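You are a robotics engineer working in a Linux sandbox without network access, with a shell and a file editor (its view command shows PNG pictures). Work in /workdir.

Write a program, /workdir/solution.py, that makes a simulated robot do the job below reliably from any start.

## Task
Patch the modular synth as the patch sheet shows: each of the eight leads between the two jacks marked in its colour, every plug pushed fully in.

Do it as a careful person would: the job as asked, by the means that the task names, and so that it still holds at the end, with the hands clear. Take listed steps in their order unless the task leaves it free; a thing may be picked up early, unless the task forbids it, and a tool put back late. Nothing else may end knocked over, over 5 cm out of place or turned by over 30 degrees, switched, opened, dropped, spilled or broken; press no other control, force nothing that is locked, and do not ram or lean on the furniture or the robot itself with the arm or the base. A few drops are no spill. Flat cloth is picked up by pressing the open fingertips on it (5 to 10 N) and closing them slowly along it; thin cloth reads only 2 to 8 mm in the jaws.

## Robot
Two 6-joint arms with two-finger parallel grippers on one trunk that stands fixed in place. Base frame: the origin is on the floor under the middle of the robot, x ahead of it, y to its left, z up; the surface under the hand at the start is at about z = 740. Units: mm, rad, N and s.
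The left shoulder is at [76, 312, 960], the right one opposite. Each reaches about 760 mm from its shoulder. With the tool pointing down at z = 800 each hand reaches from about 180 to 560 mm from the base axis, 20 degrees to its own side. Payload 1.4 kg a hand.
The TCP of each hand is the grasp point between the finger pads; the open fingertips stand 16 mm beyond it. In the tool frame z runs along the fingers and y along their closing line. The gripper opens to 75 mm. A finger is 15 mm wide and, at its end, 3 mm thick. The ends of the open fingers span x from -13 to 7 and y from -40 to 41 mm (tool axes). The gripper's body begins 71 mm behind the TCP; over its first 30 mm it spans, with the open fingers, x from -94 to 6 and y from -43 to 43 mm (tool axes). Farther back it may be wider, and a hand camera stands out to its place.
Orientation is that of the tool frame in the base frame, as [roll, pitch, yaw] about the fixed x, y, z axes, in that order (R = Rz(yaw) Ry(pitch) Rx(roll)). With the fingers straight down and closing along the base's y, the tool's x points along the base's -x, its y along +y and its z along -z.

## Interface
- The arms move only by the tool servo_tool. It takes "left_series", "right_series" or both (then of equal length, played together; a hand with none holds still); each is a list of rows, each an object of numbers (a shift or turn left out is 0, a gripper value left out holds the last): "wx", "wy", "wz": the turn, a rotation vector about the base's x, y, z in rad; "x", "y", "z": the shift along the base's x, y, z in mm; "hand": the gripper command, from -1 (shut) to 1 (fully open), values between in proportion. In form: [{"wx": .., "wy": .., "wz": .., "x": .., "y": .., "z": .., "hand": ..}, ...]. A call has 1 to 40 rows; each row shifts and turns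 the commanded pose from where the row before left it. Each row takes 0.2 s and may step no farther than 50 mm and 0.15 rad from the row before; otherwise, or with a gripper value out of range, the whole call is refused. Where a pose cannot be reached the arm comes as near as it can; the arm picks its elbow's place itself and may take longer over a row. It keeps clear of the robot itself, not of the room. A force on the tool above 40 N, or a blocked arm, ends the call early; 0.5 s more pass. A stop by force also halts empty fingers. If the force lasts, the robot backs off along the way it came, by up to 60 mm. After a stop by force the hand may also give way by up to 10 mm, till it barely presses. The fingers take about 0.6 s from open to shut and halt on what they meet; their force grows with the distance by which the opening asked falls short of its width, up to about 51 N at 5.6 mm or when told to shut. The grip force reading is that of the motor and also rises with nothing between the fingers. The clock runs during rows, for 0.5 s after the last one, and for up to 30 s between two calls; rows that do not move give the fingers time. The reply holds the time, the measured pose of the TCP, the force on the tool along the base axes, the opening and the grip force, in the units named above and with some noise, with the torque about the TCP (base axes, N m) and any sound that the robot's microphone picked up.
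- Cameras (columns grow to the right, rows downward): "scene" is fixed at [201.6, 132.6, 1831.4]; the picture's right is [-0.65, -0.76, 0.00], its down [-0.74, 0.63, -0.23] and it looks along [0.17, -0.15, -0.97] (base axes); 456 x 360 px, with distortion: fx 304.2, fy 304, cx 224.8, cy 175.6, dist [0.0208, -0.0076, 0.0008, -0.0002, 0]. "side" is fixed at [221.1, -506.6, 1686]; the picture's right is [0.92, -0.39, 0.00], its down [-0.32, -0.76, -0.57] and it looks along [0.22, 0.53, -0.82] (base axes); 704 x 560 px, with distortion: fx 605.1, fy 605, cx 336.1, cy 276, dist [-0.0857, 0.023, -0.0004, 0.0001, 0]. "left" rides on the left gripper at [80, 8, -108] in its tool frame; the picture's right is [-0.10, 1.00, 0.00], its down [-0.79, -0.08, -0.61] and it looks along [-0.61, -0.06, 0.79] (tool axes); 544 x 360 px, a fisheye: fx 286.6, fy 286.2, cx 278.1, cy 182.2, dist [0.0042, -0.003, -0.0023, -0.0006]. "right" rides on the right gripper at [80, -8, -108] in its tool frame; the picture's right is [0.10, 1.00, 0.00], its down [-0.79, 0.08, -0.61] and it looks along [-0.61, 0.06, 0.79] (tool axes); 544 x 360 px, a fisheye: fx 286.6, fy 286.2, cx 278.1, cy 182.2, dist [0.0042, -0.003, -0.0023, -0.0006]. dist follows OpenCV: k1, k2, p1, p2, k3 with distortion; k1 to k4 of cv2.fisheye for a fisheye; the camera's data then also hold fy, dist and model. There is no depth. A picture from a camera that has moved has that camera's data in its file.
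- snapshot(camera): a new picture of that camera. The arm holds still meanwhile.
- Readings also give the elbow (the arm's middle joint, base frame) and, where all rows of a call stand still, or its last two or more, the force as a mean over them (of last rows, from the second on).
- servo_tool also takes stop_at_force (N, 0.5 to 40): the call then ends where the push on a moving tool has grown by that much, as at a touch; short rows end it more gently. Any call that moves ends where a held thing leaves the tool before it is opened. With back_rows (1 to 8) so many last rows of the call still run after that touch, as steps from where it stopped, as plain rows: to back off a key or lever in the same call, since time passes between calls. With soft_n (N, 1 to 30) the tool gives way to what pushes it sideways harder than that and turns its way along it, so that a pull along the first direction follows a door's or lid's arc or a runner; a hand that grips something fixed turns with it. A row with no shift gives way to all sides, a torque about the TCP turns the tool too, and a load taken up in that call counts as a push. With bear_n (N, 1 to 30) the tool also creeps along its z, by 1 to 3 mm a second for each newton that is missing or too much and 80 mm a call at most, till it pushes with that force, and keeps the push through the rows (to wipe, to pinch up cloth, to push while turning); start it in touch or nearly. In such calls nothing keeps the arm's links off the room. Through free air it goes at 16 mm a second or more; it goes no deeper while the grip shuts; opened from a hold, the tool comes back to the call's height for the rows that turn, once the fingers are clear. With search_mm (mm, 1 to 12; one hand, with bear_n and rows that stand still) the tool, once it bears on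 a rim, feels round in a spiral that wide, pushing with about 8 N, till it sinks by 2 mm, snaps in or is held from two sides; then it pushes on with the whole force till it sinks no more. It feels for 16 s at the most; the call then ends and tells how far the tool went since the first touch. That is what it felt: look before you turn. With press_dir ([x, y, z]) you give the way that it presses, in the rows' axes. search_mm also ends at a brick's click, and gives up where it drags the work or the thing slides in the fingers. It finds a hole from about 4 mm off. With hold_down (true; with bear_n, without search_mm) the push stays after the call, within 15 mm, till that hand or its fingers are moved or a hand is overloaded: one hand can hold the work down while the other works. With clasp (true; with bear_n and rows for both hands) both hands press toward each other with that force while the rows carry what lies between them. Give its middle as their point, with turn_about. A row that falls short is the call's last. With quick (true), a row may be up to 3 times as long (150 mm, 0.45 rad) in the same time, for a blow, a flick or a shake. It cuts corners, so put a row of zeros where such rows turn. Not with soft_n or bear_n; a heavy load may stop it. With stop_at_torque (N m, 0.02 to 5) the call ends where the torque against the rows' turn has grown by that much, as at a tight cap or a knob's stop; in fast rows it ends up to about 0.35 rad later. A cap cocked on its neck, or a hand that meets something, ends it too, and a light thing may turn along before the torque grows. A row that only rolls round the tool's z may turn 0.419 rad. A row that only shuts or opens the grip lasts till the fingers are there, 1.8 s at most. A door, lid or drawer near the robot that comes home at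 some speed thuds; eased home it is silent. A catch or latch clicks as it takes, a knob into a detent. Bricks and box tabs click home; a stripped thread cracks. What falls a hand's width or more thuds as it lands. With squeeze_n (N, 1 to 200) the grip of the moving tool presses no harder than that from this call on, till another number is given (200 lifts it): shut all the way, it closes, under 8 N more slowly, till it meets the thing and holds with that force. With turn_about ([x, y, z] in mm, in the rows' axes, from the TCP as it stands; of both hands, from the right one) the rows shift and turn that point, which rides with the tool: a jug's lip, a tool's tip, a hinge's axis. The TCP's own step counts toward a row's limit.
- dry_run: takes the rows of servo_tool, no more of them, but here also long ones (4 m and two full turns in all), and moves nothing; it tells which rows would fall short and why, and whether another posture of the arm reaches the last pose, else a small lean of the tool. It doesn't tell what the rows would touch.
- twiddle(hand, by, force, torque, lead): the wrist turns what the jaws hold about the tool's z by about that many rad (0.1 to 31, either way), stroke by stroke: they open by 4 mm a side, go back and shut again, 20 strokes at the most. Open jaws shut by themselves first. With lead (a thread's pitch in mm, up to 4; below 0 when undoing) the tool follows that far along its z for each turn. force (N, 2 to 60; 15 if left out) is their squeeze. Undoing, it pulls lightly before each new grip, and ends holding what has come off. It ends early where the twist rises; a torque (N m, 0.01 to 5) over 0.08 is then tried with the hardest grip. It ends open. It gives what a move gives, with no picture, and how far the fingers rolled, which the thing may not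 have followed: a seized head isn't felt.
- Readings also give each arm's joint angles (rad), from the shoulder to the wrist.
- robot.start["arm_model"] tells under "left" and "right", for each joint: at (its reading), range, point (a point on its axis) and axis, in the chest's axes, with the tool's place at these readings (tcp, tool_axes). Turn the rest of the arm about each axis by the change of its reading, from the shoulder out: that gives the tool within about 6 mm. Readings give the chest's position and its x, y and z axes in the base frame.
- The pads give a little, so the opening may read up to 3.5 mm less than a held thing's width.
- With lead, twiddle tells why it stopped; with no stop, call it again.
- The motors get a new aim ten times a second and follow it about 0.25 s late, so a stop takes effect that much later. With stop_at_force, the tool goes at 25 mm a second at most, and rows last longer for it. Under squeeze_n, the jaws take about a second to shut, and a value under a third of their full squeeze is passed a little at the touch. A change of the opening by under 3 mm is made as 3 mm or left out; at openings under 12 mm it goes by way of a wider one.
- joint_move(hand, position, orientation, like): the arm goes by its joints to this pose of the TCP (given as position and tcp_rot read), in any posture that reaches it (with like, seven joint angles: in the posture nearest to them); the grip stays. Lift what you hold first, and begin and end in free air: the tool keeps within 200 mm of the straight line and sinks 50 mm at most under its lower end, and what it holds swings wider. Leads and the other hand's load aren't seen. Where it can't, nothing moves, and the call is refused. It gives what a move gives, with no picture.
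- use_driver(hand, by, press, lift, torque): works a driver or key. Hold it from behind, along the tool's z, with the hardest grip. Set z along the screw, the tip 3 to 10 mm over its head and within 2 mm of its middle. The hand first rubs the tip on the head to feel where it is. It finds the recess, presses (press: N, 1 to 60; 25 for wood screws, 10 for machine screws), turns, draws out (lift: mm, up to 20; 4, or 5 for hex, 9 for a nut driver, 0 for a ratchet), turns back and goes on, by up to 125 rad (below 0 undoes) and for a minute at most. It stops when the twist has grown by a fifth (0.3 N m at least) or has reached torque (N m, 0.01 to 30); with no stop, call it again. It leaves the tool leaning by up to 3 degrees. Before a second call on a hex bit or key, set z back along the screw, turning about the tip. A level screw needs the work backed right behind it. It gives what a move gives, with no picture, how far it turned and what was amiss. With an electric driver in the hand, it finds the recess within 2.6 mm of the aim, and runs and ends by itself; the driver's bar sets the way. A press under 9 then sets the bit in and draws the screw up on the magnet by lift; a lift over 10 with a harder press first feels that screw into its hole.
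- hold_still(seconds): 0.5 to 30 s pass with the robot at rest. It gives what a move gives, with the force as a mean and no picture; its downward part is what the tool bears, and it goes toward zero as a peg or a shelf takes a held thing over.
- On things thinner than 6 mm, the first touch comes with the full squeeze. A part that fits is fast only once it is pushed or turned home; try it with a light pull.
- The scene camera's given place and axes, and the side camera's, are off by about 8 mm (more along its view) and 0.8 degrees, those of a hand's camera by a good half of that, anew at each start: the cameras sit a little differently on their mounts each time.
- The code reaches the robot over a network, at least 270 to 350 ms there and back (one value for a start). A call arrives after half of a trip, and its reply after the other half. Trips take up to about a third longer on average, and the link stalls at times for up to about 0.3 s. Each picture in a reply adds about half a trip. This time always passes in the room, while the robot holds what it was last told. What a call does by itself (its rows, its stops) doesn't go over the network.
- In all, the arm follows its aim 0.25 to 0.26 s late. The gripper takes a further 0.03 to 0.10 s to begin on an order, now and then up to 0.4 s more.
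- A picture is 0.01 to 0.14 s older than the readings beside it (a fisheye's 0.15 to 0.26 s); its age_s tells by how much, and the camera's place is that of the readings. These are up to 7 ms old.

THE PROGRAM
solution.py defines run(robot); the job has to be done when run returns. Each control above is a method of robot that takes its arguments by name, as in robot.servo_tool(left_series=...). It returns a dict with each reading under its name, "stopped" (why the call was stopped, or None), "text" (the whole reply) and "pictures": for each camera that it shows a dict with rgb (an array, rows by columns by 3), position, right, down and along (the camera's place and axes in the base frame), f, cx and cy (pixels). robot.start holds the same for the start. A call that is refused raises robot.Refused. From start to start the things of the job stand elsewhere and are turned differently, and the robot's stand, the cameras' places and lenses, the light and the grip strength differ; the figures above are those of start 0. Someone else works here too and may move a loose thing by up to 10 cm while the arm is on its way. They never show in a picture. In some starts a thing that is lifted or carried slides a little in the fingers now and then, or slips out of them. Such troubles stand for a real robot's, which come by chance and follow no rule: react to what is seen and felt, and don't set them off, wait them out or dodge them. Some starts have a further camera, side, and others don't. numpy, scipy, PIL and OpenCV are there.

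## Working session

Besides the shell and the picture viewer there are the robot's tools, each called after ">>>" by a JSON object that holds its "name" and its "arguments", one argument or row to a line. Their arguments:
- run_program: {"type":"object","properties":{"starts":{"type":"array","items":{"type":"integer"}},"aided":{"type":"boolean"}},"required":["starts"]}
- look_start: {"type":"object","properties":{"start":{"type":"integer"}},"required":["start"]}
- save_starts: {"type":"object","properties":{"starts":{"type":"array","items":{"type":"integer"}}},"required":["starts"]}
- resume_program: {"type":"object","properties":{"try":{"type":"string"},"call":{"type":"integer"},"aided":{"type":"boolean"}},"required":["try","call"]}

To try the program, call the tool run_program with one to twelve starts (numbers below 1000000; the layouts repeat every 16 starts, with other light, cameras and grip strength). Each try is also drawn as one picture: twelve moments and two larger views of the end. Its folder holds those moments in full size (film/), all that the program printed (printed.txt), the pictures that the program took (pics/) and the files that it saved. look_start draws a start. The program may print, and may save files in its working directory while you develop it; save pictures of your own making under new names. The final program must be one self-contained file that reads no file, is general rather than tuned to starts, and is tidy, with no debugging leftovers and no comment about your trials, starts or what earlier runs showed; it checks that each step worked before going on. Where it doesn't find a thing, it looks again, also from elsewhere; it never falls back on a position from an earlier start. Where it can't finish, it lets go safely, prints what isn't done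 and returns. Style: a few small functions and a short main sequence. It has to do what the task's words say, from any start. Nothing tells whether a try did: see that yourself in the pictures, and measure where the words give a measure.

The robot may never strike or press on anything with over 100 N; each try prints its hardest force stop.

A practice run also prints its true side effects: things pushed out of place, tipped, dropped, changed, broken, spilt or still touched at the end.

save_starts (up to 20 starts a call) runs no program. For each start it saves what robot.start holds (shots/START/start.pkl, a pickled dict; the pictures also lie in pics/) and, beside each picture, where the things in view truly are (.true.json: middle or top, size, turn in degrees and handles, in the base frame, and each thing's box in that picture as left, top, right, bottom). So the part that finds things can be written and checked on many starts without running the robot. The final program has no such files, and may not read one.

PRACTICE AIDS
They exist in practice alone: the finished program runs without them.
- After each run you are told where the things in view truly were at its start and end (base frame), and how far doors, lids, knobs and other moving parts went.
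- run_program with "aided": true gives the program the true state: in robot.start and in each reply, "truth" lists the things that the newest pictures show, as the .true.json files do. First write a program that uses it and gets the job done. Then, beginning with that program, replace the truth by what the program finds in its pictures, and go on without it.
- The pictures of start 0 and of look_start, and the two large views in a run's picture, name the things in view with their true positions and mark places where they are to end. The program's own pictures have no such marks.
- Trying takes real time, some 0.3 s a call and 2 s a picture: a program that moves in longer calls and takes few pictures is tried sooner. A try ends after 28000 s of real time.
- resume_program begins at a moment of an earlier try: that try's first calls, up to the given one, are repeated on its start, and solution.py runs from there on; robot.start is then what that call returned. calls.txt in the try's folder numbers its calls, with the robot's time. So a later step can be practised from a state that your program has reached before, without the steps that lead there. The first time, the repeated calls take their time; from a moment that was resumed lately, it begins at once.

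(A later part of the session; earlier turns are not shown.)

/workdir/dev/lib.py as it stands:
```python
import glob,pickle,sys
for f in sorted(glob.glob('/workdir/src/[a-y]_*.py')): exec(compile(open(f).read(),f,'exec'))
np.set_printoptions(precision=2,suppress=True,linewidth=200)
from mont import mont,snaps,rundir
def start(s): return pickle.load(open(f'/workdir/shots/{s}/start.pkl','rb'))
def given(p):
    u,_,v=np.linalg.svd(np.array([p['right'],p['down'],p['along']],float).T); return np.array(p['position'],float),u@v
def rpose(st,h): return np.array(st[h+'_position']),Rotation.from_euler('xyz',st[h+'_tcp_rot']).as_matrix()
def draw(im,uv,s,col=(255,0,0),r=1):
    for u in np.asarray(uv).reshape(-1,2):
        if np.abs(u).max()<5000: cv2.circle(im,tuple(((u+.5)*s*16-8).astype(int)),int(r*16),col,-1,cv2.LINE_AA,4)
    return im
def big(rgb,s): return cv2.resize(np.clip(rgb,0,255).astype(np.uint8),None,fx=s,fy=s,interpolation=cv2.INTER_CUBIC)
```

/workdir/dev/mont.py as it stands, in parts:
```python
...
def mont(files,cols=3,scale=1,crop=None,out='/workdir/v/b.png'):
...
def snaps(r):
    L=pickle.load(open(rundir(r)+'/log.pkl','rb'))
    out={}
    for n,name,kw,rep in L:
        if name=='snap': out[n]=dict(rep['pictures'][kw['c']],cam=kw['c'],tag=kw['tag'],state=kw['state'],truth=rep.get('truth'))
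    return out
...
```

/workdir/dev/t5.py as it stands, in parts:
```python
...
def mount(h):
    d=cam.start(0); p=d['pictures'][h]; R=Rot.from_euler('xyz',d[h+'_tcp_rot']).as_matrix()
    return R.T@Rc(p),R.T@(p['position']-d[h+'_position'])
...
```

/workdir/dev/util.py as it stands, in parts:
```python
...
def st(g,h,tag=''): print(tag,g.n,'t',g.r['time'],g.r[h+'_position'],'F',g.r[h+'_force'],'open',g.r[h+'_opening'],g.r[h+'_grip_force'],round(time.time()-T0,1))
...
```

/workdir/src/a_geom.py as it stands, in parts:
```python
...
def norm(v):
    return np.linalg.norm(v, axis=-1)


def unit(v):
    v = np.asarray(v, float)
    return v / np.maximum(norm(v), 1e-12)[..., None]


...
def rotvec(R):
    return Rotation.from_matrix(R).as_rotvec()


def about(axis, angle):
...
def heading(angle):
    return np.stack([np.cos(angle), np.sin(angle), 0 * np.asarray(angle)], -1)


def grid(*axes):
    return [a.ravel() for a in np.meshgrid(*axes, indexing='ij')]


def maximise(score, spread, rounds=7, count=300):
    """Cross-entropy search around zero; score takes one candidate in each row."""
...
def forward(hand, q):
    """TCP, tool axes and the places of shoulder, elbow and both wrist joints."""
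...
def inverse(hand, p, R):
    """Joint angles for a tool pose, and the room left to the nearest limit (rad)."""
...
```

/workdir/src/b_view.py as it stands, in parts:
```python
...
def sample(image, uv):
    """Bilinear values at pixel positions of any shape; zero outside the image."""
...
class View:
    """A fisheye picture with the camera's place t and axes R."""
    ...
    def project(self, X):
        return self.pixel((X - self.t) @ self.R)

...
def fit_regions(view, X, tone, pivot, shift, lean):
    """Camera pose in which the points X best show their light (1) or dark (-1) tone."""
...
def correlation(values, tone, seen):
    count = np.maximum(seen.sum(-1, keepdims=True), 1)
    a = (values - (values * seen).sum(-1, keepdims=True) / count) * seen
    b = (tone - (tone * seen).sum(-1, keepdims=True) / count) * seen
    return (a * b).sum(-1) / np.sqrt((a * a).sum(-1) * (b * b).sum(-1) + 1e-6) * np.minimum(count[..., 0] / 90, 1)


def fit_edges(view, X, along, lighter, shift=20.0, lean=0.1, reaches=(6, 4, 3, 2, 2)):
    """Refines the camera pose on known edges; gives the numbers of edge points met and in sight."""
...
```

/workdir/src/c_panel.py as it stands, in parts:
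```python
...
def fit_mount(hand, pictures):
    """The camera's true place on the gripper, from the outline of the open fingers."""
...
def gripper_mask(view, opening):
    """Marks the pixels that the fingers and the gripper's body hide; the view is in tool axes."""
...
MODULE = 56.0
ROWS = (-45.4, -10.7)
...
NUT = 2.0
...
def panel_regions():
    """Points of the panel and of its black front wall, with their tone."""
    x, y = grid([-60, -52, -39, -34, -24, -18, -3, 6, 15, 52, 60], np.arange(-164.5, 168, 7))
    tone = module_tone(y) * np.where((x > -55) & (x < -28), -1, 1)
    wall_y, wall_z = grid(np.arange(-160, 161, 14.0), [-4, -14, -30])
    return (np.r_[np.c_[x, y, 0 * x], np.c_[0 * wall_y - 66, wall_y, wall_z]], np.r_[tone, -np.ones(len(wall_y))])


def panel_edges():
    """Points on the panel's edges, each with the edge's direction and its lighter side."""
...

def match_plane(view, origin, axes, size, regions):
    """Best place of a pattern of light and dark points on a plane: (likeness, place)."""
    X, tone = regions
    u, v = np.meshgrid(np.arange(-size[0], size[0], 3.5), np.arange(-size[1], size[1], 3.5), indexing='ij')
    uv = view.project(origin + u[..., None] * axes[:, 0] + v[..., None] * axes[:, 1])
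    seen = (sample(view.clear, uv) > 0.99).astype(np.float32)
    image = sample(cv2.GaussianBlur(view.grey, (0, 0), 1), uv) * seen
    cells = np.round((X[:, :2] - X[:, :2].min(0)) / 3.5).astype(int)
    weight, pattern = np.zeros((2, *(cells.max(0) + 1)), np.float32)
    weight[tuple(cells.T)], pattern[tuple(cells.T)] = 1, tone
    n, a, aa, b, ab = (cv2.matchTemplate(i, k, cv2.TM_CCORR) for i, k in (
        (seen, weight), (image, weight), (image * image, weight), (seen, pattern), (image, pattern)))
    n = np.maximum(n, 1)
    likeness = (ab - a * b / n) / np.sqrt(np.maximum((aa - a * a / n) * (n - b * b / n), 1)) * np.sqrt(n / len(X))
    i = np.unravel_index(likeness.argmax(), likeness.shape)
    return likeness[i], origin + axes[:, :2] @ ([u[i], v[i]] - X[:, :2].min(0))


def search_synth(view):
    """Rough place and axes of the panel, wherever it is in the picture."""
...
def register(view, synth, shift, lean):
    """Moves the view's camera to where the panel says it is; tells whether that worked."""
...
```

>>> {"name": "run_program", "arguments": {
  "starts": [1,4]
}}

```text
start 1: the program ran to its end; ended at 92 s after 76 calls; force stops 0; side effects: none; picture: runs/016_start1/film.png
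truly, at the start (base frame, mm): red synth lead middle [487.0, 323.0, 742.0]; red patch plug middle [499.0, 222.0, 745.0], turned -156.0 degrees; red patch plug middle [537.0, 234.0, 745.0], turned 9.0 degrees; orange synth lead middle [574.0, -416.0, 742.0]; orange patch plug middle [586.0, -314.0, 745.0], turned 171.0 degrees; orange patch plug middle [624.0, -326.0, 745.0], turned -153.0 degrees; yellow synth lead middle [315.0, -401.0, 742.0]; yellow patch plug middle [339.0, -302.0, 745.0], turned 161.0 degrees; yellow patch plug middle [376.0, -319.0, 745.0], turned -131.0 degrees; green synth lead middle [412.0, 207.0, 742.0]; green patch plug middle [378.0, 108.0, 745.0], turned 5.0 degrees; green patch plug middle [417.0, 113.0, 745.0], turned -167.0 degrees; blue synth lead middle [644.0, 313.0, 742.0]; blue patch plug middle [586.0, 228.0, 745.0], turned -36.0 degrees; blue patch plug middle [622.0, 213.0, 745.0], turned -43.0 degrees; purple synth lead middle [424.0, -318.0, 742.0]
truly, at the end (base frame, mm): red synth lead middle [487.0, 323.0, 742.0]; red patch plug middle [499.0, 222.0, 745.0], turned -156.0 degrees; red patch plug middle [537.0, 234.0, 745.0], turned 9.0 degrees; orange synth lead middle [574.0, -416.0, 742.0]; orange patch plug middle [586.0, -314.0, 745.0], turned 171.0 degrees; orange patch plug middle [624.0, -326.0, 745.0], turned -153.0 degrees; yellow synth lead middle [315.0, -401.0, 742.0]; yellow patch plug middle [339.0, -302.0, 745.0], turned 161.0 degrees; yellow patch plug middle [376.0, -319.0, 745.0], turned -131.0 degrees; green synth lead middle [412.0, 207.0, 742.0]; green patch plug middle [378.0, 108.0, 745.0], turned 5.0 degrees; green patch plug middle [417.0, 113.0, 745.0], turned -167.0 degrees; blue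 synth lead middle [644.0, 313.0, 742.0]; blue patch plug middle [586.0, 228.0, 745.0], turned -36.0 degrees; blue patch plug middle [622.0, 213.0, 745.0], turned -43.0 degrees; purple synth lead middle [424.0, -318.0, 742.0]
0 first [ 0.268  0.349 -0.93  -0.019  0.118  0.074 -0.207  0.097  0.051] 
 rms [0.903 0.684 0.696 0.109 0.19  0.249 0.368 0.154 0.193]
1 first [ 0.625 -1.143  2.223 -0.002 -0.18  -0.072 -0.061 -0.075  0.409] 
 rms [0.927 1.102 1.43  0.173 0.214 0.357 0.248 0.312 0.283]
2 first [ 0.011  0.534 -2.734 -0.006  0.556 -0.705  0.877  0.034 -0.268] 
 rms [0.869 0.873 1.356 0.161 0.11  0.181 0.309 0.361 0.146]
3 first [ 2.569  0.235  2.715 -0.152 -0.1   -0.206 -0.168  0.086  0.194] 
 rms [0.439 0.929 0.844 0.1   0.148 0.247 0.39  0.087 0.236]

start 4: the program ran to its end; ended at 93 s after 76 calls; force stops 0; side effects: none; picture: runs/016_start4/film.png
truly, at the start (base frame, mm): red synth lead middle [507.0, 469.0, 742.0]; red patch plug middle [508.0, 366.0, 745.0], turned -161.0 degrees; red patch plug middle [547.0, 375.0, 745.0], turned 3.0 degrees; orange synth lead middle [612.0, -246.0, 742.0]; orange patch plug middle [626.0, -144.0, 745.0], turned 170.0 degrees; orange patch plug middle [664.0, -157.0, 745.0], turned -154.0 degrees; yellow synth lead middle [317.0, -260.0, 742.0]; yellow patch plug middle [326.0, -158.0, 745.0], turned 173.0 degrees; yellow patch plug middle [364.0, -169.0, 745.0], turned -108.0 degrees; green synth lead middle [462.0, 310.0, 742.0]; green patch plug middle [391.0, 238.0, 745.0], turned -56.0 degrees; green patch plug middle [424.0, 215.0, 745.0], turned 155.0 degrees; blue synth lead middle [629.0, 480.0, 742.0]; blue patch plug middle [610.0, 379.0, 745.0], turned -11.0 degrees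; blue patch plug middle [650.0, 380.0, 745.0], turned -18.0 degrees; purple synth lead middle [424.0, -117.0, 742.0]
truly, at the end (base frame, mm): red synth lead middle [507.0, 469.0, 742.0]; red patch plug middle [508.0, 366.0, 745.0], turned -161.0 degrees; red patch plug middle [547.0, 375.0, 745.0], turned 3.0 degrees; orange synth lead middle [612.0, -246.0, 742.0]; orange patch plug middle [626.0, -144.0, 745.0], turned 170.0 degrees; orange patch plug middle [664.0, -157.0, 745.0], turned -154.0 degrees; yellow synth lead middle [317.0, -260.0, 742.0]; yellow patch plug middle [326.0, -158.0, 745.0], turned 173.0 degrees; yellow patch plug middle [364.0, -169.0, 745.0], turned -108.0 degrees; green synth lead middle [462.0, 310.0, 742.0]; green patch plug middle [391.0, 238.0, 745.0], turned -56.0 degrees; green patch plug middle [424.0, 215.0, 745.0], turned 155.0 degrees; blue synth lead middle [629.0, 480.0, 742.0]; blue patch plug middle [610.0, 379.0, 745.0], turned -11.0 degrees; blue patch plug middle [650.0, 380.0, 745.0], turned -18.0 degrees; purple synth lead middle [424.0, -117.0, 742.0]
0 first [ 1.288 -0.598 -0.289  0.059  0.147  0.161 -0.722  0.171 -0.068] 
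 rms [0.707 0.843 1.403 0.124 0.139 0.192 0.271 0.205 0.152]
1 first [ 3.211 -0.592  2.577 -0.21  -0.045  0.012 -0.805 -0.275 -0.049] 
 rms [0.372 0.649 0.368 0.064 0.092 0.153 0.279 0.146 0.141]
2 first [-0.522 -0.165 -1.802 -0.083  0.272 -0.235  0.327 -0.387 -0.115] 
 rms [0.85  0.563 1.054 0.105 0.146 0.175 0.104 0.228 0.167]
3 first [ 2.07  -0.993  1.027  0.187  0.106 -0.005 -0.655  0.757  0.586] 
 rms [0.853 0.425 0.51  0.07  0.141 0.139 0.301 0.215 0.148]
```

```bash
cd /workdir/dev; cat > t13.py <<'E'
from lib import *
for s in (1,4):
    S=snaps(f'16:{s}'); st=start(s); h='left'; ns=list(S); mount=fit_mount(h,[st['pictures'][h],S[ns[0]]])
    def mk(p):
        v=View(p,*mount); v.clear=gripper_mask(v,p['state'][h+'_opening']); P,Q=rpose(p['state'],h); v.t,v.R=P+Q@v.t,Q@v.R; return v
    v=mk(S[ns[0]]); synth=search_synth(v); register(v,synth,10,.05)
    P,Q=rpose(S[ns[0]]['state'],h); Rt=v.R@mount[1].T; off=inverse(h,v.t-Rt@mount[0],Rt)[0]-inverse(h,P,Q)[0]
    E=[]; tip=np.array([20.3,0,24.5])
    for n in ns[1:]:
        v=mk(S[n]); P,Q=rpose(S[n]['state'],h); q=inverse(h,P,Q)[0]; p1,R1,_=forward(h,q+off); v.t,v.R=p1+R1@mount[0],R1@mount[1]
        ok=register(v,synth,*((6,.02) if not E else (1.5,.01))); Rt=v.R@mount[1].T; pt=v.t-Rt@mount[0]; off=inverse(h,pt,Rt)[0]-q
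        p=S[n]; tg,Rg=given(p)
        E.append(np.r_[pt+Rt@tip-P-Q@tip,np.degrees(off),v.met,Q.T@(tg-P),p['age_s']])
    E=np.array(E); E[:,:9]-=E[:,:9].mean(0); print(E[::2]); print(E.std(0))
E
python3 t13.py
```

```text
[[   0.     -0.46    0.1    -0.01   -0.01   -0.07    0.1    -0.21   -0.07  228.     79.73    7.98 -108.      0.22]
 [   0.61    0.75    0.17   -0.11   -0.01   -0.1     0.13   -0.01    0.07  231.     79.21    7.46 -108.09    0.22]
 [   0.5     1.27   -0.47   -0.18    0.05    0.03   -0.06   -0.14   -0.05  229.     79.64    7.81 -107.96    0.23]
 [   0.56    1.21   -0.41   -0.13    0.06   -0.07    0.09    0.03   -0.03  230.     79.38    7.47 -108.19    0.21]
 [  -0.39   -0.38   -0.35    0.06    0.06   -0.02   -0.     -0.03   -0.05  230.     79.47    7.79 -108.06    0.22]
 [  -0.02   -0.66    0.51    0.09   -0.02   -0.08    0.04    0.13    0.02  230.     79.29    7.44 -108.15    0.22]
 [   0.42    0.6     0.01   -0.06    0.03   -0.05    0.05    0.09    0.02  230.     79.61    7.75 -107.78    0.22]
 [  -0.42   -0.92    0.48    0.14    0.02   -0.13    0.06    0.11    0.06  232.     79.7     7.57 -108.33    0.22]
 [  -0.45   -0.79    0.11    0.14   -0.06    0.12   -0.06    0.09    0.03  228.     79.37    7.26 -108.27    0.23]
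 [   0.06    0.75    0.3    -0.06   -0.01   -0.01   -0.03    0.04   -0.02  229.     79.71    7.54 -108.16    0.2 ]
 [   0.11   -0.11    0.1    -0.01    0.01    0.06   -0.14   -0.01   -0.04  230.     79.75    7.62 -107.75    0.22]
 [   0.6     1.57    0.06   -0.18   -0.09    0.13   -0.05   -0.      0.02  229.     79.71    7.68 -108.18    0.22]
 [   0.03    0.05   -0.3     0.02    0.04   -0.1     0.11    0.03    0.01  231.     79.67    7.32 -108.23    0.23]
 [  -0.7    -0.96   -0.22    0.13    0.01    0.      0.04   -0.04   -0.02  229.     79.66    7.76 -108.2     0.21]
 [  -0.06   -0.65    0.14    0.05   -0.02   -0.03    0.01    0.01    0.01  229.     79.39    7.86 -108.15    0.23]
 [   0.04   -0.39    0.2     0.01    0.02   -0.13    0.06   -0.05   -0.06  231.     79.37    7.92 -107.85    0.22]
 [  -0.56   -0.95    0.31    0.15   -0.09    0.14   -0.09    0.11    0.06  228.     79.69    7.55 -108.42    0.21]
 [  -0.58   -0.7    -0.01    0.12   -0.04    0.07   -0.06    0.07    0.02  230.     79.68    7.55 -108.12    0.23]]
[0.42 0.92 0.31 0.12 0.04 0.07 0.08 0.09 0.04 1.16 0.16 0.2  0.17 0.01]
[[  -0.1     0.05    0.23    0.     -0.     -0.      0.      0.      0.     17.     79.51    7.68 -108.08    0.23]
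 [   0.18    0.07    0.23    0.     -0.     -0.      0.      0.      0.      8.     79.71    7.77 -108.15    0.24]
 [  -0.04   -0.12   -0.09    0.     -0.     -0.      0.      0.      0.     11.     79.3     7.67 -108.16    0.23]
 [   0.11    0.08   -0.04    0.     -0.     -0.      0.      0.      0.     10.     79.58    7.82 -107.96    0.24]
 [   0.      0.     -0.02    0.     -0.     -0.      0.      0.      0.     10.     79.64    7.6  -107.87    0.25]
 [   0.17    0.02    0.03    0.     -0.     -0.      0.      0.      0.     14.     79.93    7.83 -108.12    0.24]
 [  -0.04   -0.09   -0.18    0.     -0.     -0.      0.      0.      0.     12.     79.7     8.55 -108.13    0.23]
 [   0.05   -0.03   -0.      0.     -0.     -0.      0.      0.     -0.     13.     79.76    7.86 -107.81    0.24]
 [  -0.12   -0.02   -0.1     0.     -0.     -0.      0.      0.      0.     11.     79.9     7.6  -107.99    0.25]
 [   0.2    -0.1    -0.02   -0.     -0.      0.     -0.     -0.      0.      8.     79.65    7.4  -108.03    0.25]
 [   0.13   -0.02   -0.05   -0.      0.      0.     -0.     -0.     -0.     13.     79.6     7.29 -107.85    0.24]
 [  -0.01    0.08   -0.03   -0.      0.      0.     -0.     -0.     -0.      8.     79.62    7.69 -107.96    0.23]
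 [   0.09   -0.05    0.13   -0.      0.      0.     -0.     -0.     -0.      9.     79.55    8.13 -107.97    0.25]
 [  -0.12   -0.01   -0.08   -0.      0.      0.     -0.     -0.     -0.     11.     79.95    7.55 -107.68    0.23]
 [   0.18    0.08    0.15   -0.      0.      0.     -0.     -0.     -0.     11.     79.54    7.78 -108.12    0.24]
 [   0.1     0.11    0.28   -0.      0.      0.     -0.     -0.     -0.      7.     79.62    7.91 -107.77    0.23]
 [  -0.02    0.01    0.01   -0.      0.      0.     -0.     -0.     -0.     10.     79.41    7.64 -108.26    0.25]
 [   0.04    0.02    0.15   -0.      0.      0.     -0.     -0.     -0.     10.     79.4     7.45 -108.08    0.24]]
[0.11 0.09 0.13 0.   0.   0.   0.   0.   0.   2.05 0.25 0.29 0.17 0.01]
```

```bash
cd /workdir/dev; cat > t14.py <<'E'
from lib import *
s=6; S=snaps(f'15:{s}'); st=start(s); mount={h:fit_mount(h,[st['pictures'][h],S[n]]) for h,n in(('left',2),('right',13))}
def mk(p):
    h=p['cam']; v=View(p,*mount[h]); v.clear=gripper_mask(v,p['state'][h+'_opening']); P,Q=rpose(p['state'],h); v.t,v.R=P+Q@v.t,Q@v.R; return v
synth=(np.array([547.6,-50.6,790]),about(2,0.)); V={}
for n in(4,6,8,15,17):
    V[n]=mk(S[n]); print(n,register(V[n],synth,10,.04),V[n].met)
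# plane search by photo-consistency
def plane(x): 
    A=about(2,x[1])@about(1,-x[2]); return np.array([x[0],-50,740]),A
u,w=np.meshgrid(np.arange(10,230,4.),np.arange(-200,200,4.),indexing='ij')
def rect(v,x,u=u,w=w,im=None):
    o,A=plane(x); uv=v.project(o+u[...,None]*A[:,0]+w[...,None]*A[:,1]); return sample(cv2.GaussianBlur(v.grey,(0,0),1.5) if im is None else im,uv),sample(v.clear,uv)>.99
def sc(x):
    r=[rect(V[n],x) for n in(4,8,15)]; return sum(correlation(r[i][0].ravel(),r[j][0].ravel(),(r[i][1]&r[j][1]).ravel()) for i,j in((0,1),(0,2),(1,2)))
x0=np.array([700,0,1.1]); b,val=maximise(lambda X:np.array([sc(x0+x) for x in X]),[30,.12,.15],7,100); x=x0+b; print(x,np.degrees(x[1:]),val)
u2,w2=np.meshgrid(np.arange(290,-20,-.4),np.arange(220,-220,-.4),indexing='ij')
out=[]
for n in(8,15):
    im=np.clip(rect(V[n],x,u2,w2,V[n].rgb)[0]*1.3,0,255).astype(np.uint8)
    for k in range(0,300,20): cv2.putText(im,str(k),(0,int((290-k)/.4)+4),0,.4,(255,0,0)); im[max(0,int((290-k)/.4)),30:40]=(255,0,0)
    for k in range(-200,201,20): cv2.putText(im,str(k),(int((220-k)/.4)-10,12),0,.35,(255,0,0)); im[15:25,int((220-k)/.4)]=(255,0,0)
    out.append(im)
mont(out[:1],1,1.3)
E
python3 t14.py
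```

```text
4 True 91
6 True 232
8 True 43
15 True 160
17 True 230
[748.85   0.04   1.05] [ 2.56 60.02] 2.834921441649933
```

View /workdir/v/b.png

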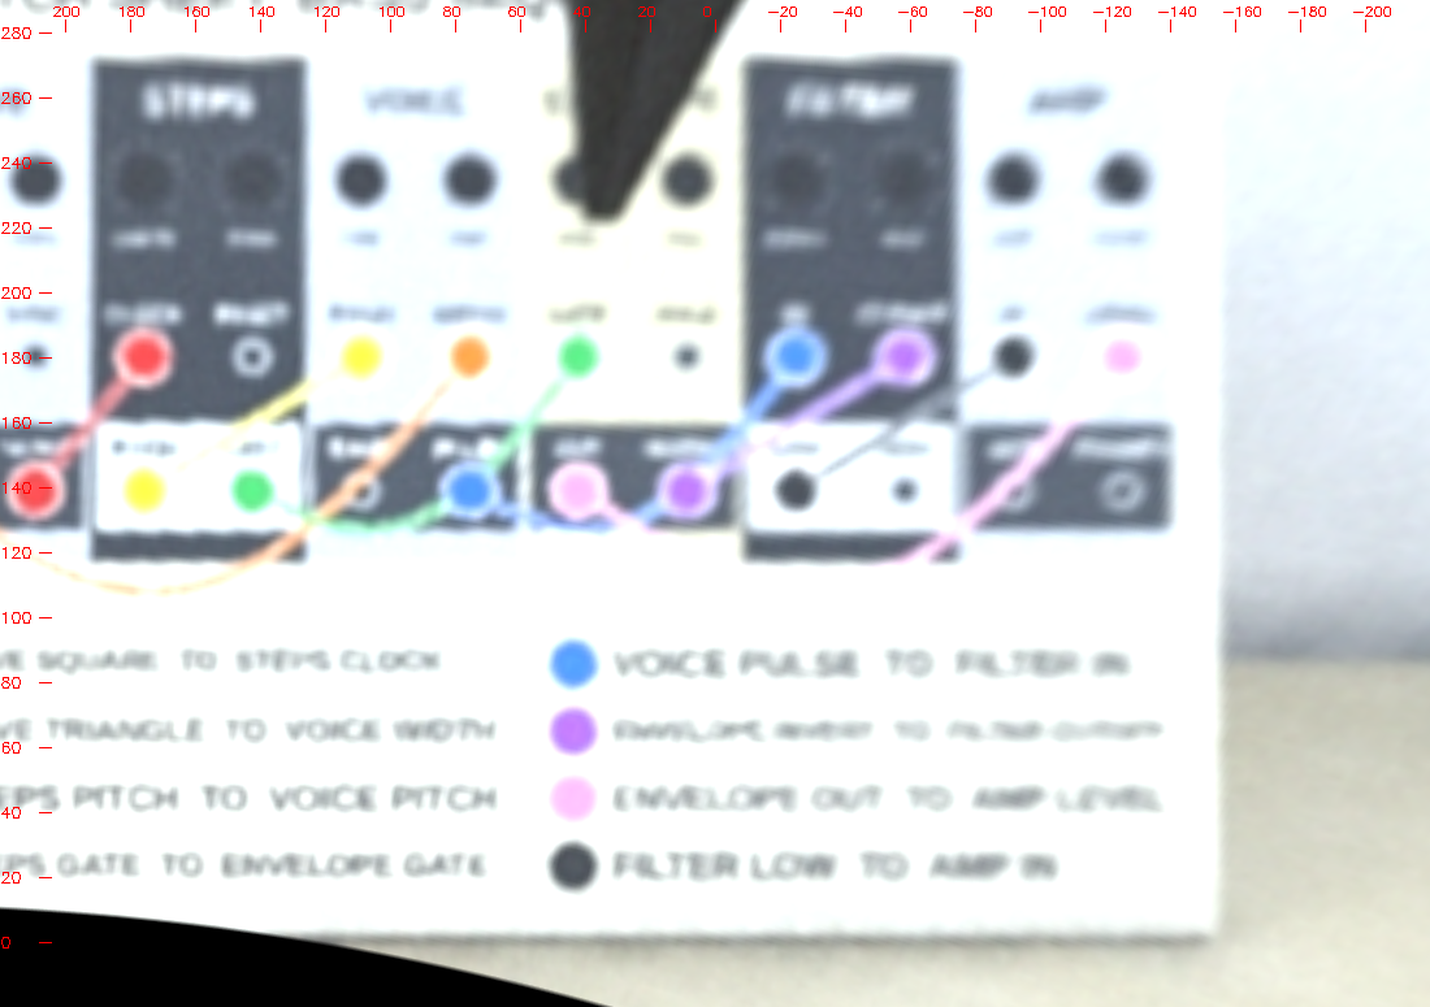

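```bash
cd /workdir/src; python3 - <<'E'
s=open('c_panel.py').read()
s=s[:s.index('def match_plane')]+'''def search_panel(view, xs, height, slope, scale):
    """Rough place and axes of the panel, or of its drawing, wherever it is in the picture."""
    X, tone = panel_regions()
    X, tone = scale * X[X[:, 2] == 0][::5], tone[X[:, 2] == 0][::5]
    image = np.dstack([cv2.GaussianBlur(view.grey, (0, 0), 2), view.clear])
    places = np.stack(grid(xs, np.arange(-330, 331, 9.0), [height]), 1)
    found = []
    for yaw in np.radians(np.arange(-30, 31, 4)):
        axes = about(2, yaw) @ about(1, -slope)
        values = sample(image, view.project(places[:, None] + X @ axes.T))
        likeness = correlation(values[..., 0], tone, values[..., 1] > 0.99)
        found.append((likeness.max(), places[likeness.argmax()], axes))
    return max(found, key=lambda f: f[0])[1:]


def register(view, frame, shift, lean, scale=1.0):
    """Moves the view's camera to where the panel in that frame says it is; tells whether that worked."""
    place, axes = frame
    t0, R0 = view.t, view.R
    X, tone = panel_regions()
    used = (X[:, 2] == 0) | (scale == 1)
    points, along, lighter = panel_edges()
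    if shift > 2:
        fit_regions(view, place + scale * X[used] @ axes.T, tone[used], view.t + 130 * view.R[:, 2], shift, lean)
    view.met, seen = fit_edges(view, place + scale * points @ axes.T, along @ axes.T, lighter @ axes.T, shift, lean)
    if view.met < max(30, 0.4 * seen):
        view.t, view.R, view.met = t0, R0, 0
    return view.met > 0


def locate_panel(view, xs, height, slope=0.0, scale=1.0):
    """The frame of the panel, or of its drawing, as this view's camera sees it; None if it doesn't."""
    place, axes = search_panel(view, xs, height, slope, scale)
    t0, R0 = view.t, view.R
    register(view, (place, axes), 12, 0.05, scale)
    back, t = R0 @ view.R.T, view.t
    view.t, view.R = t0, R0
    return (t0 + back @ (place - t), back @ axes) if view.met > 150 else None


def jack_place(jack):
    row, column = jack
    return np.array([ROWS[row], (5.5 - column) * MODULE / 2, NUT])


# ---------------------------------------------------------------- colours and the patch sheet

CHROMA = {'red': (1.0, 0.55), 'orange': (0.52, 0.82), 'yellow': (0.05, 1.1), 'green': (-0.74, 0.14),
          'blue': (-0.42, -0.72), 'purple': (0.34, -0.52), 'pink': (0.46, -0.04)}
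COLOURS = (*CHROMA, 'black')
SHEET_SLOPE, SHEET_SCALE = np.radians(60), 1.195


def chroma(rgb):
    r, g, b = np.moveaxis(np.log(rgb + 12), -1, 0)
    return np.stack([r - g, (r + g) / 2 - b], -1)


def likeness_to(colour, tint):
    """0 for no trace of the colour, 1 for its full strength."""
    aim = np.array(CHROMA[colour])
    along = tint @ unit(aim)
    across = np.abs(tint @ unit([aim[1], -aim[0]]))
    return along / norm(aim) * np.clip(2 - across / (0.07 + 0.16 * np.abs(along)), 0, 1)


def read_sheet(view, frame):
    """The two jacks of each colour, as (row, column); None unless every mark is plain to see."""
    place, axes = frame
    jacks = [(row, column) for row in (0, 1) for column in range(12)]
    ring = heading(np.arange(12) * np.pi / 6)
    dots = SHEET_SCALE * np.array([jack_place(j) * [1, 1, 0] for j in jacks])[:, None]
    inner, middle, outer = (view.project(place + (dots + r * ring) @ axes.T) for r in (2.0, 3.8, 7.6))
    if sample(view.clear, outer).min() < 0.5:
        return None
    rim = np.median(sample(view.rgb, outer), 1)
    white = np.median(chroma(rim[np.argsort(-rim.sum(1))[:12]]), 0)
    tint = chroma(sample(view.rgb, inner).mean(1)) - white
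    marks = {colour: likeness_to(colour, tint) for colour in CHROMA}
    marks['black'] = (np.median(sample(view.grey, outer), 1) - sample(view.grey, middle).mean(1)) * (norm(tint) < 0.3)
    patch = {}
    for colour, strength in marks.items():
        order = np.argsort(-strength)
        if strength[order[1]] < max(0.25, 1.4 * strength[order[2]]):
            return None
        patch[colour] = sorted(jacks[i] for i in order[:2])
    return patch if len({j for pair in patch.values() for j in pair}) == 2 * len(COLOURS) else None

'''
open('c_panel.py','w').write(s)
E
cd /workdir/dev; cat > t15.py <<'E'
from lib import *
import time
for s in range(1,9):
    S=snaps(f'15:{s}'); st=start(s); mount={h:fit_mount(h,[st['pictures'][h],S[n]]) for h,n in(('left',2),('right',13))}
    def mk(p):
        h=p['cam']; v=View(p,*mount[h]); v.clear=gripper_mask(v,p['state'][h+'_opening']); P,Q=rpose(p['state'],h); v.t,v.R=P+Q@v.t,Q@v.R; return v
    for n in(6,17):
        t=time.time(); v=mk(S[n]); f=locate_panel(v,np.arange(440,680,7.),PANEL); print(s,n,f and (f[0],np.degrees(rotvec(f[1]))),v.met,round(time.time()-t,1))
    for n in(4,8,15,19):
        t=time.time(); v=mk(S[n]); f=locate_panel(v,np.arange(700,960,10.),907,SHEET_SLOPE,SHEET_SCALE); pa=f and read_sheet(v,f)
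        print('  ',n,f and (f[0],np.degrees(Rotation.from_matrix(f[1]).as_euler('xyz'))),v.met,round(time.time()-t,1),pa and ' '.join(c[:3]+''.join('FB'[r]+str(k) for r,k in j) for c,j in pa.items()))
E
python3 t15.py
```

```text
1 6 (array([549.37, -80.76, 809.25]), array([-2.42, -4.56, -8.09])) 228 0.4
1 17 (array([540.85, -60.85, 783.88]), array([  0.92,   1.47, -10.  ])) 200 0.4
   4 None 0 0.3 None
   8 None 0 0.3 None
   15 (array([808.13,  54.23, 907.55]), array([  2.19, -59.32,  -6.76])) 166 0.3 redF1B2 oraF0B5 yelF2B4 greF3B6 bluF5B8 purF7B9 pinF6B11 blaF8B10
   19 (array([802.64,  57.04, 903.88]), array([  3.56, -58.79,  -7.03])) 159 0.3 redF1B2 oraF0B5 yelF2B4 greF3B6 bluF5B8 purF7B9 pinF6B11 blaF8B10
2 6 (array([541.55,   3.66, 776.26]), array([ 1.01,  3.11, -6.01])) 230 0.4
2 17 (array([548.3 ,   3.33, 783.48]), array([-0.88,  0.44, -1.51])) 233 0.4
   4 (array([751.47, -45.13, 886.3 ]), array([  0.47, -57.37,  -3.45])) 165 0.3 redF1B2 oraF0B5 yelF2B4 greF3B6 bluF5B8 purF7B9 pinF6B11 blaF8B10
   8 None 0 0.3 None
   15 (array([763.45, -17.95, 893.15]), array([ -3.04, -59.58,   2.77])) 165 0.3 redF1B2 oraF0B5 yelF2B4 greF3B6 bluF5B8 purF7B9 pinF6B11 blaF8B10
   19 (array([778.15, -25.04, 905.48]), array([ -3.46, -59.61,   2.97])) 160 0.3 redF1B2 oraF0B5 yelF2B4 greF3B6 bluF5B8 purF7B9 pinF6B11 blaF8B10
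3 6 (array([542.52,  38.66, 785.35]), array([ 1.43, -0.21, -5.95])) 233 0.4
3 17 (array([551.5 ,  48.  , 795.57]), array([ 2.09, -0.96, -5.82])) 234 0.4
   4 None 145 0.3 None
   8 (array([789.3 ,  81.32, 910.52]), array([  4.92, -59.87, -10.36])) 156 0.3 redF1B2 oraF0B5 yelF2B4 greF3B6 bluF5B8 purF7B9 pinF6B11 blaF8B10
   15 (array([813.92,  90.68, 923.15]), array([  3.64, -61.21,  -8.71])) 161 0.3 redF1B2 oraF0B5 yelF2B4 greF3B6 bluF5B8 purF7B9 pinF6B11 blaF8B10
   19 None 0 0.3 None
4 6 (array([568.16, 117.44, 776.14]), array([ 2.68,  3.4 , -5.2 ])) 238 0.4
4 17 (array([579.55, 119.56, 798.65]), array([ 0.93, -2.65, -3.89])) 227 0.4
   4 None 0 0.3 None
   8 (array([800.66, 153.03, 887.11]), array([  5.33, -56.89,  -9.12])) 164 0.3 redF1B2 oraF0B5 yelF2B4 greF3B6 bluF5B8 purF7B9 pinF6B11 blaF8B10
   15 (array([806.95, 167.73, 914.42]), array([ -1.17, -62.56,  -1.09])) 159 0.3 None
   19 None 0 0.3 None
5 6 (array([542.96,   6.91, 790.63]), array([-1.42,  0.32,  0.38])) 229 0.4
5 17 (array([546.2 ,  19.74, 788.07]), array([2.3 , 1.48, 0.22])) 234 0.4
   4 (array([792.76,  29.9 , 912.8 ]), array([ -0.99, -60.58, -10.14])) 157 0.3 None
   8 (array([798.9 ,  33.86, 910.  ]), array([ -0.58, -60.04, -10.2 ])) 160 0.3 redF1B2 oraF0B5 yelF2B4 greF3B6 bluF5B8 purF7B9 pinF6B11 blaF8B10
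   15 (array([808.41,  47.57, 919.77]), array([  5.13, -59.14, -14.28])) 160 0.3 redF1B2 oraF0B5 yelF2B4 greF3B6 bluF5B8 purF7B9 pinF6B11 blaF8B10
   19 (array([802.54,  50.11, 907.19]), array([  5.15, -58.58, -13.09])) 154 0.3 redF1B2 oraF0B5 yelF2B4 greF3B6 bluF5B8 purF7B9 pinF6B11 blaF8B10
6 6 (array([541.96, -54.77, 786.12]), array([-0.22,  0.78, -1.47])) 232 0.4
6 17 (array([549.35, -51.05, 787.31]), array([-1.28, -0.79, -2.28])) 230 0.4
   4 (array([833.22,   0.78, 902.38]), array([  0.57, -59.61,   1.29])) 164 0.3 None
   8 (array([841.93,   1.96, 904.7 ]), array([ -0.03, -59.18,   1.18])) 161 0.3 redF1B2 oraF0B5 yelF2B4 greF3B6 bluF5B8 purF7B9 pinF6B11 blaF8B10
   15 (array([843.2 ,   0.12, 896.08]), array([ -4.33, -60.25,   2.99])) 161 0.3 None
   19 (array([844.78,   3.16, 914.42]), array([  0.83, -60.32,  -0.66])) 159 0.3 redF1B2 oraF0B5 yelF2B4 greF3B6 bluF5B8 purF7B9 pinF6B11 blaF8B10
7 6 (array([529.74, -29.43, 797.63]), array([-2.59, -1.52,  2.11])) 230 0.5
7 17 (array([525.13, -10.23, 790.01]), array([ 2.67,  0.57, -4.44])) 216 0.4
   4 None 101 0.3 None
   8 None 0 0.3 None
   15 None 0 0.3 None
   19 (array([802.81, -27.49, 911.65]), array([  9.81, -60.13,   1.41])) 155 0.3 redF1B2 oraF0B5 yelF2B4 greF3B6 bluF5B8 purF7B9 pinF6B11 blaF8B10
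8 6 (array([558.54, -58.54, 802.57]), array([-2.16, -2.84, -5.57])) 226 0.4
8 17 (array([540.01, -56.05, 774.3 ]), array([-1.54,  3.67, -7.56])) 214 0.4
   4 None 89 0.3 None
   8 None 0 0.3 None
   15 None 150 0.3 None
   19 None 0 0.3 None
```

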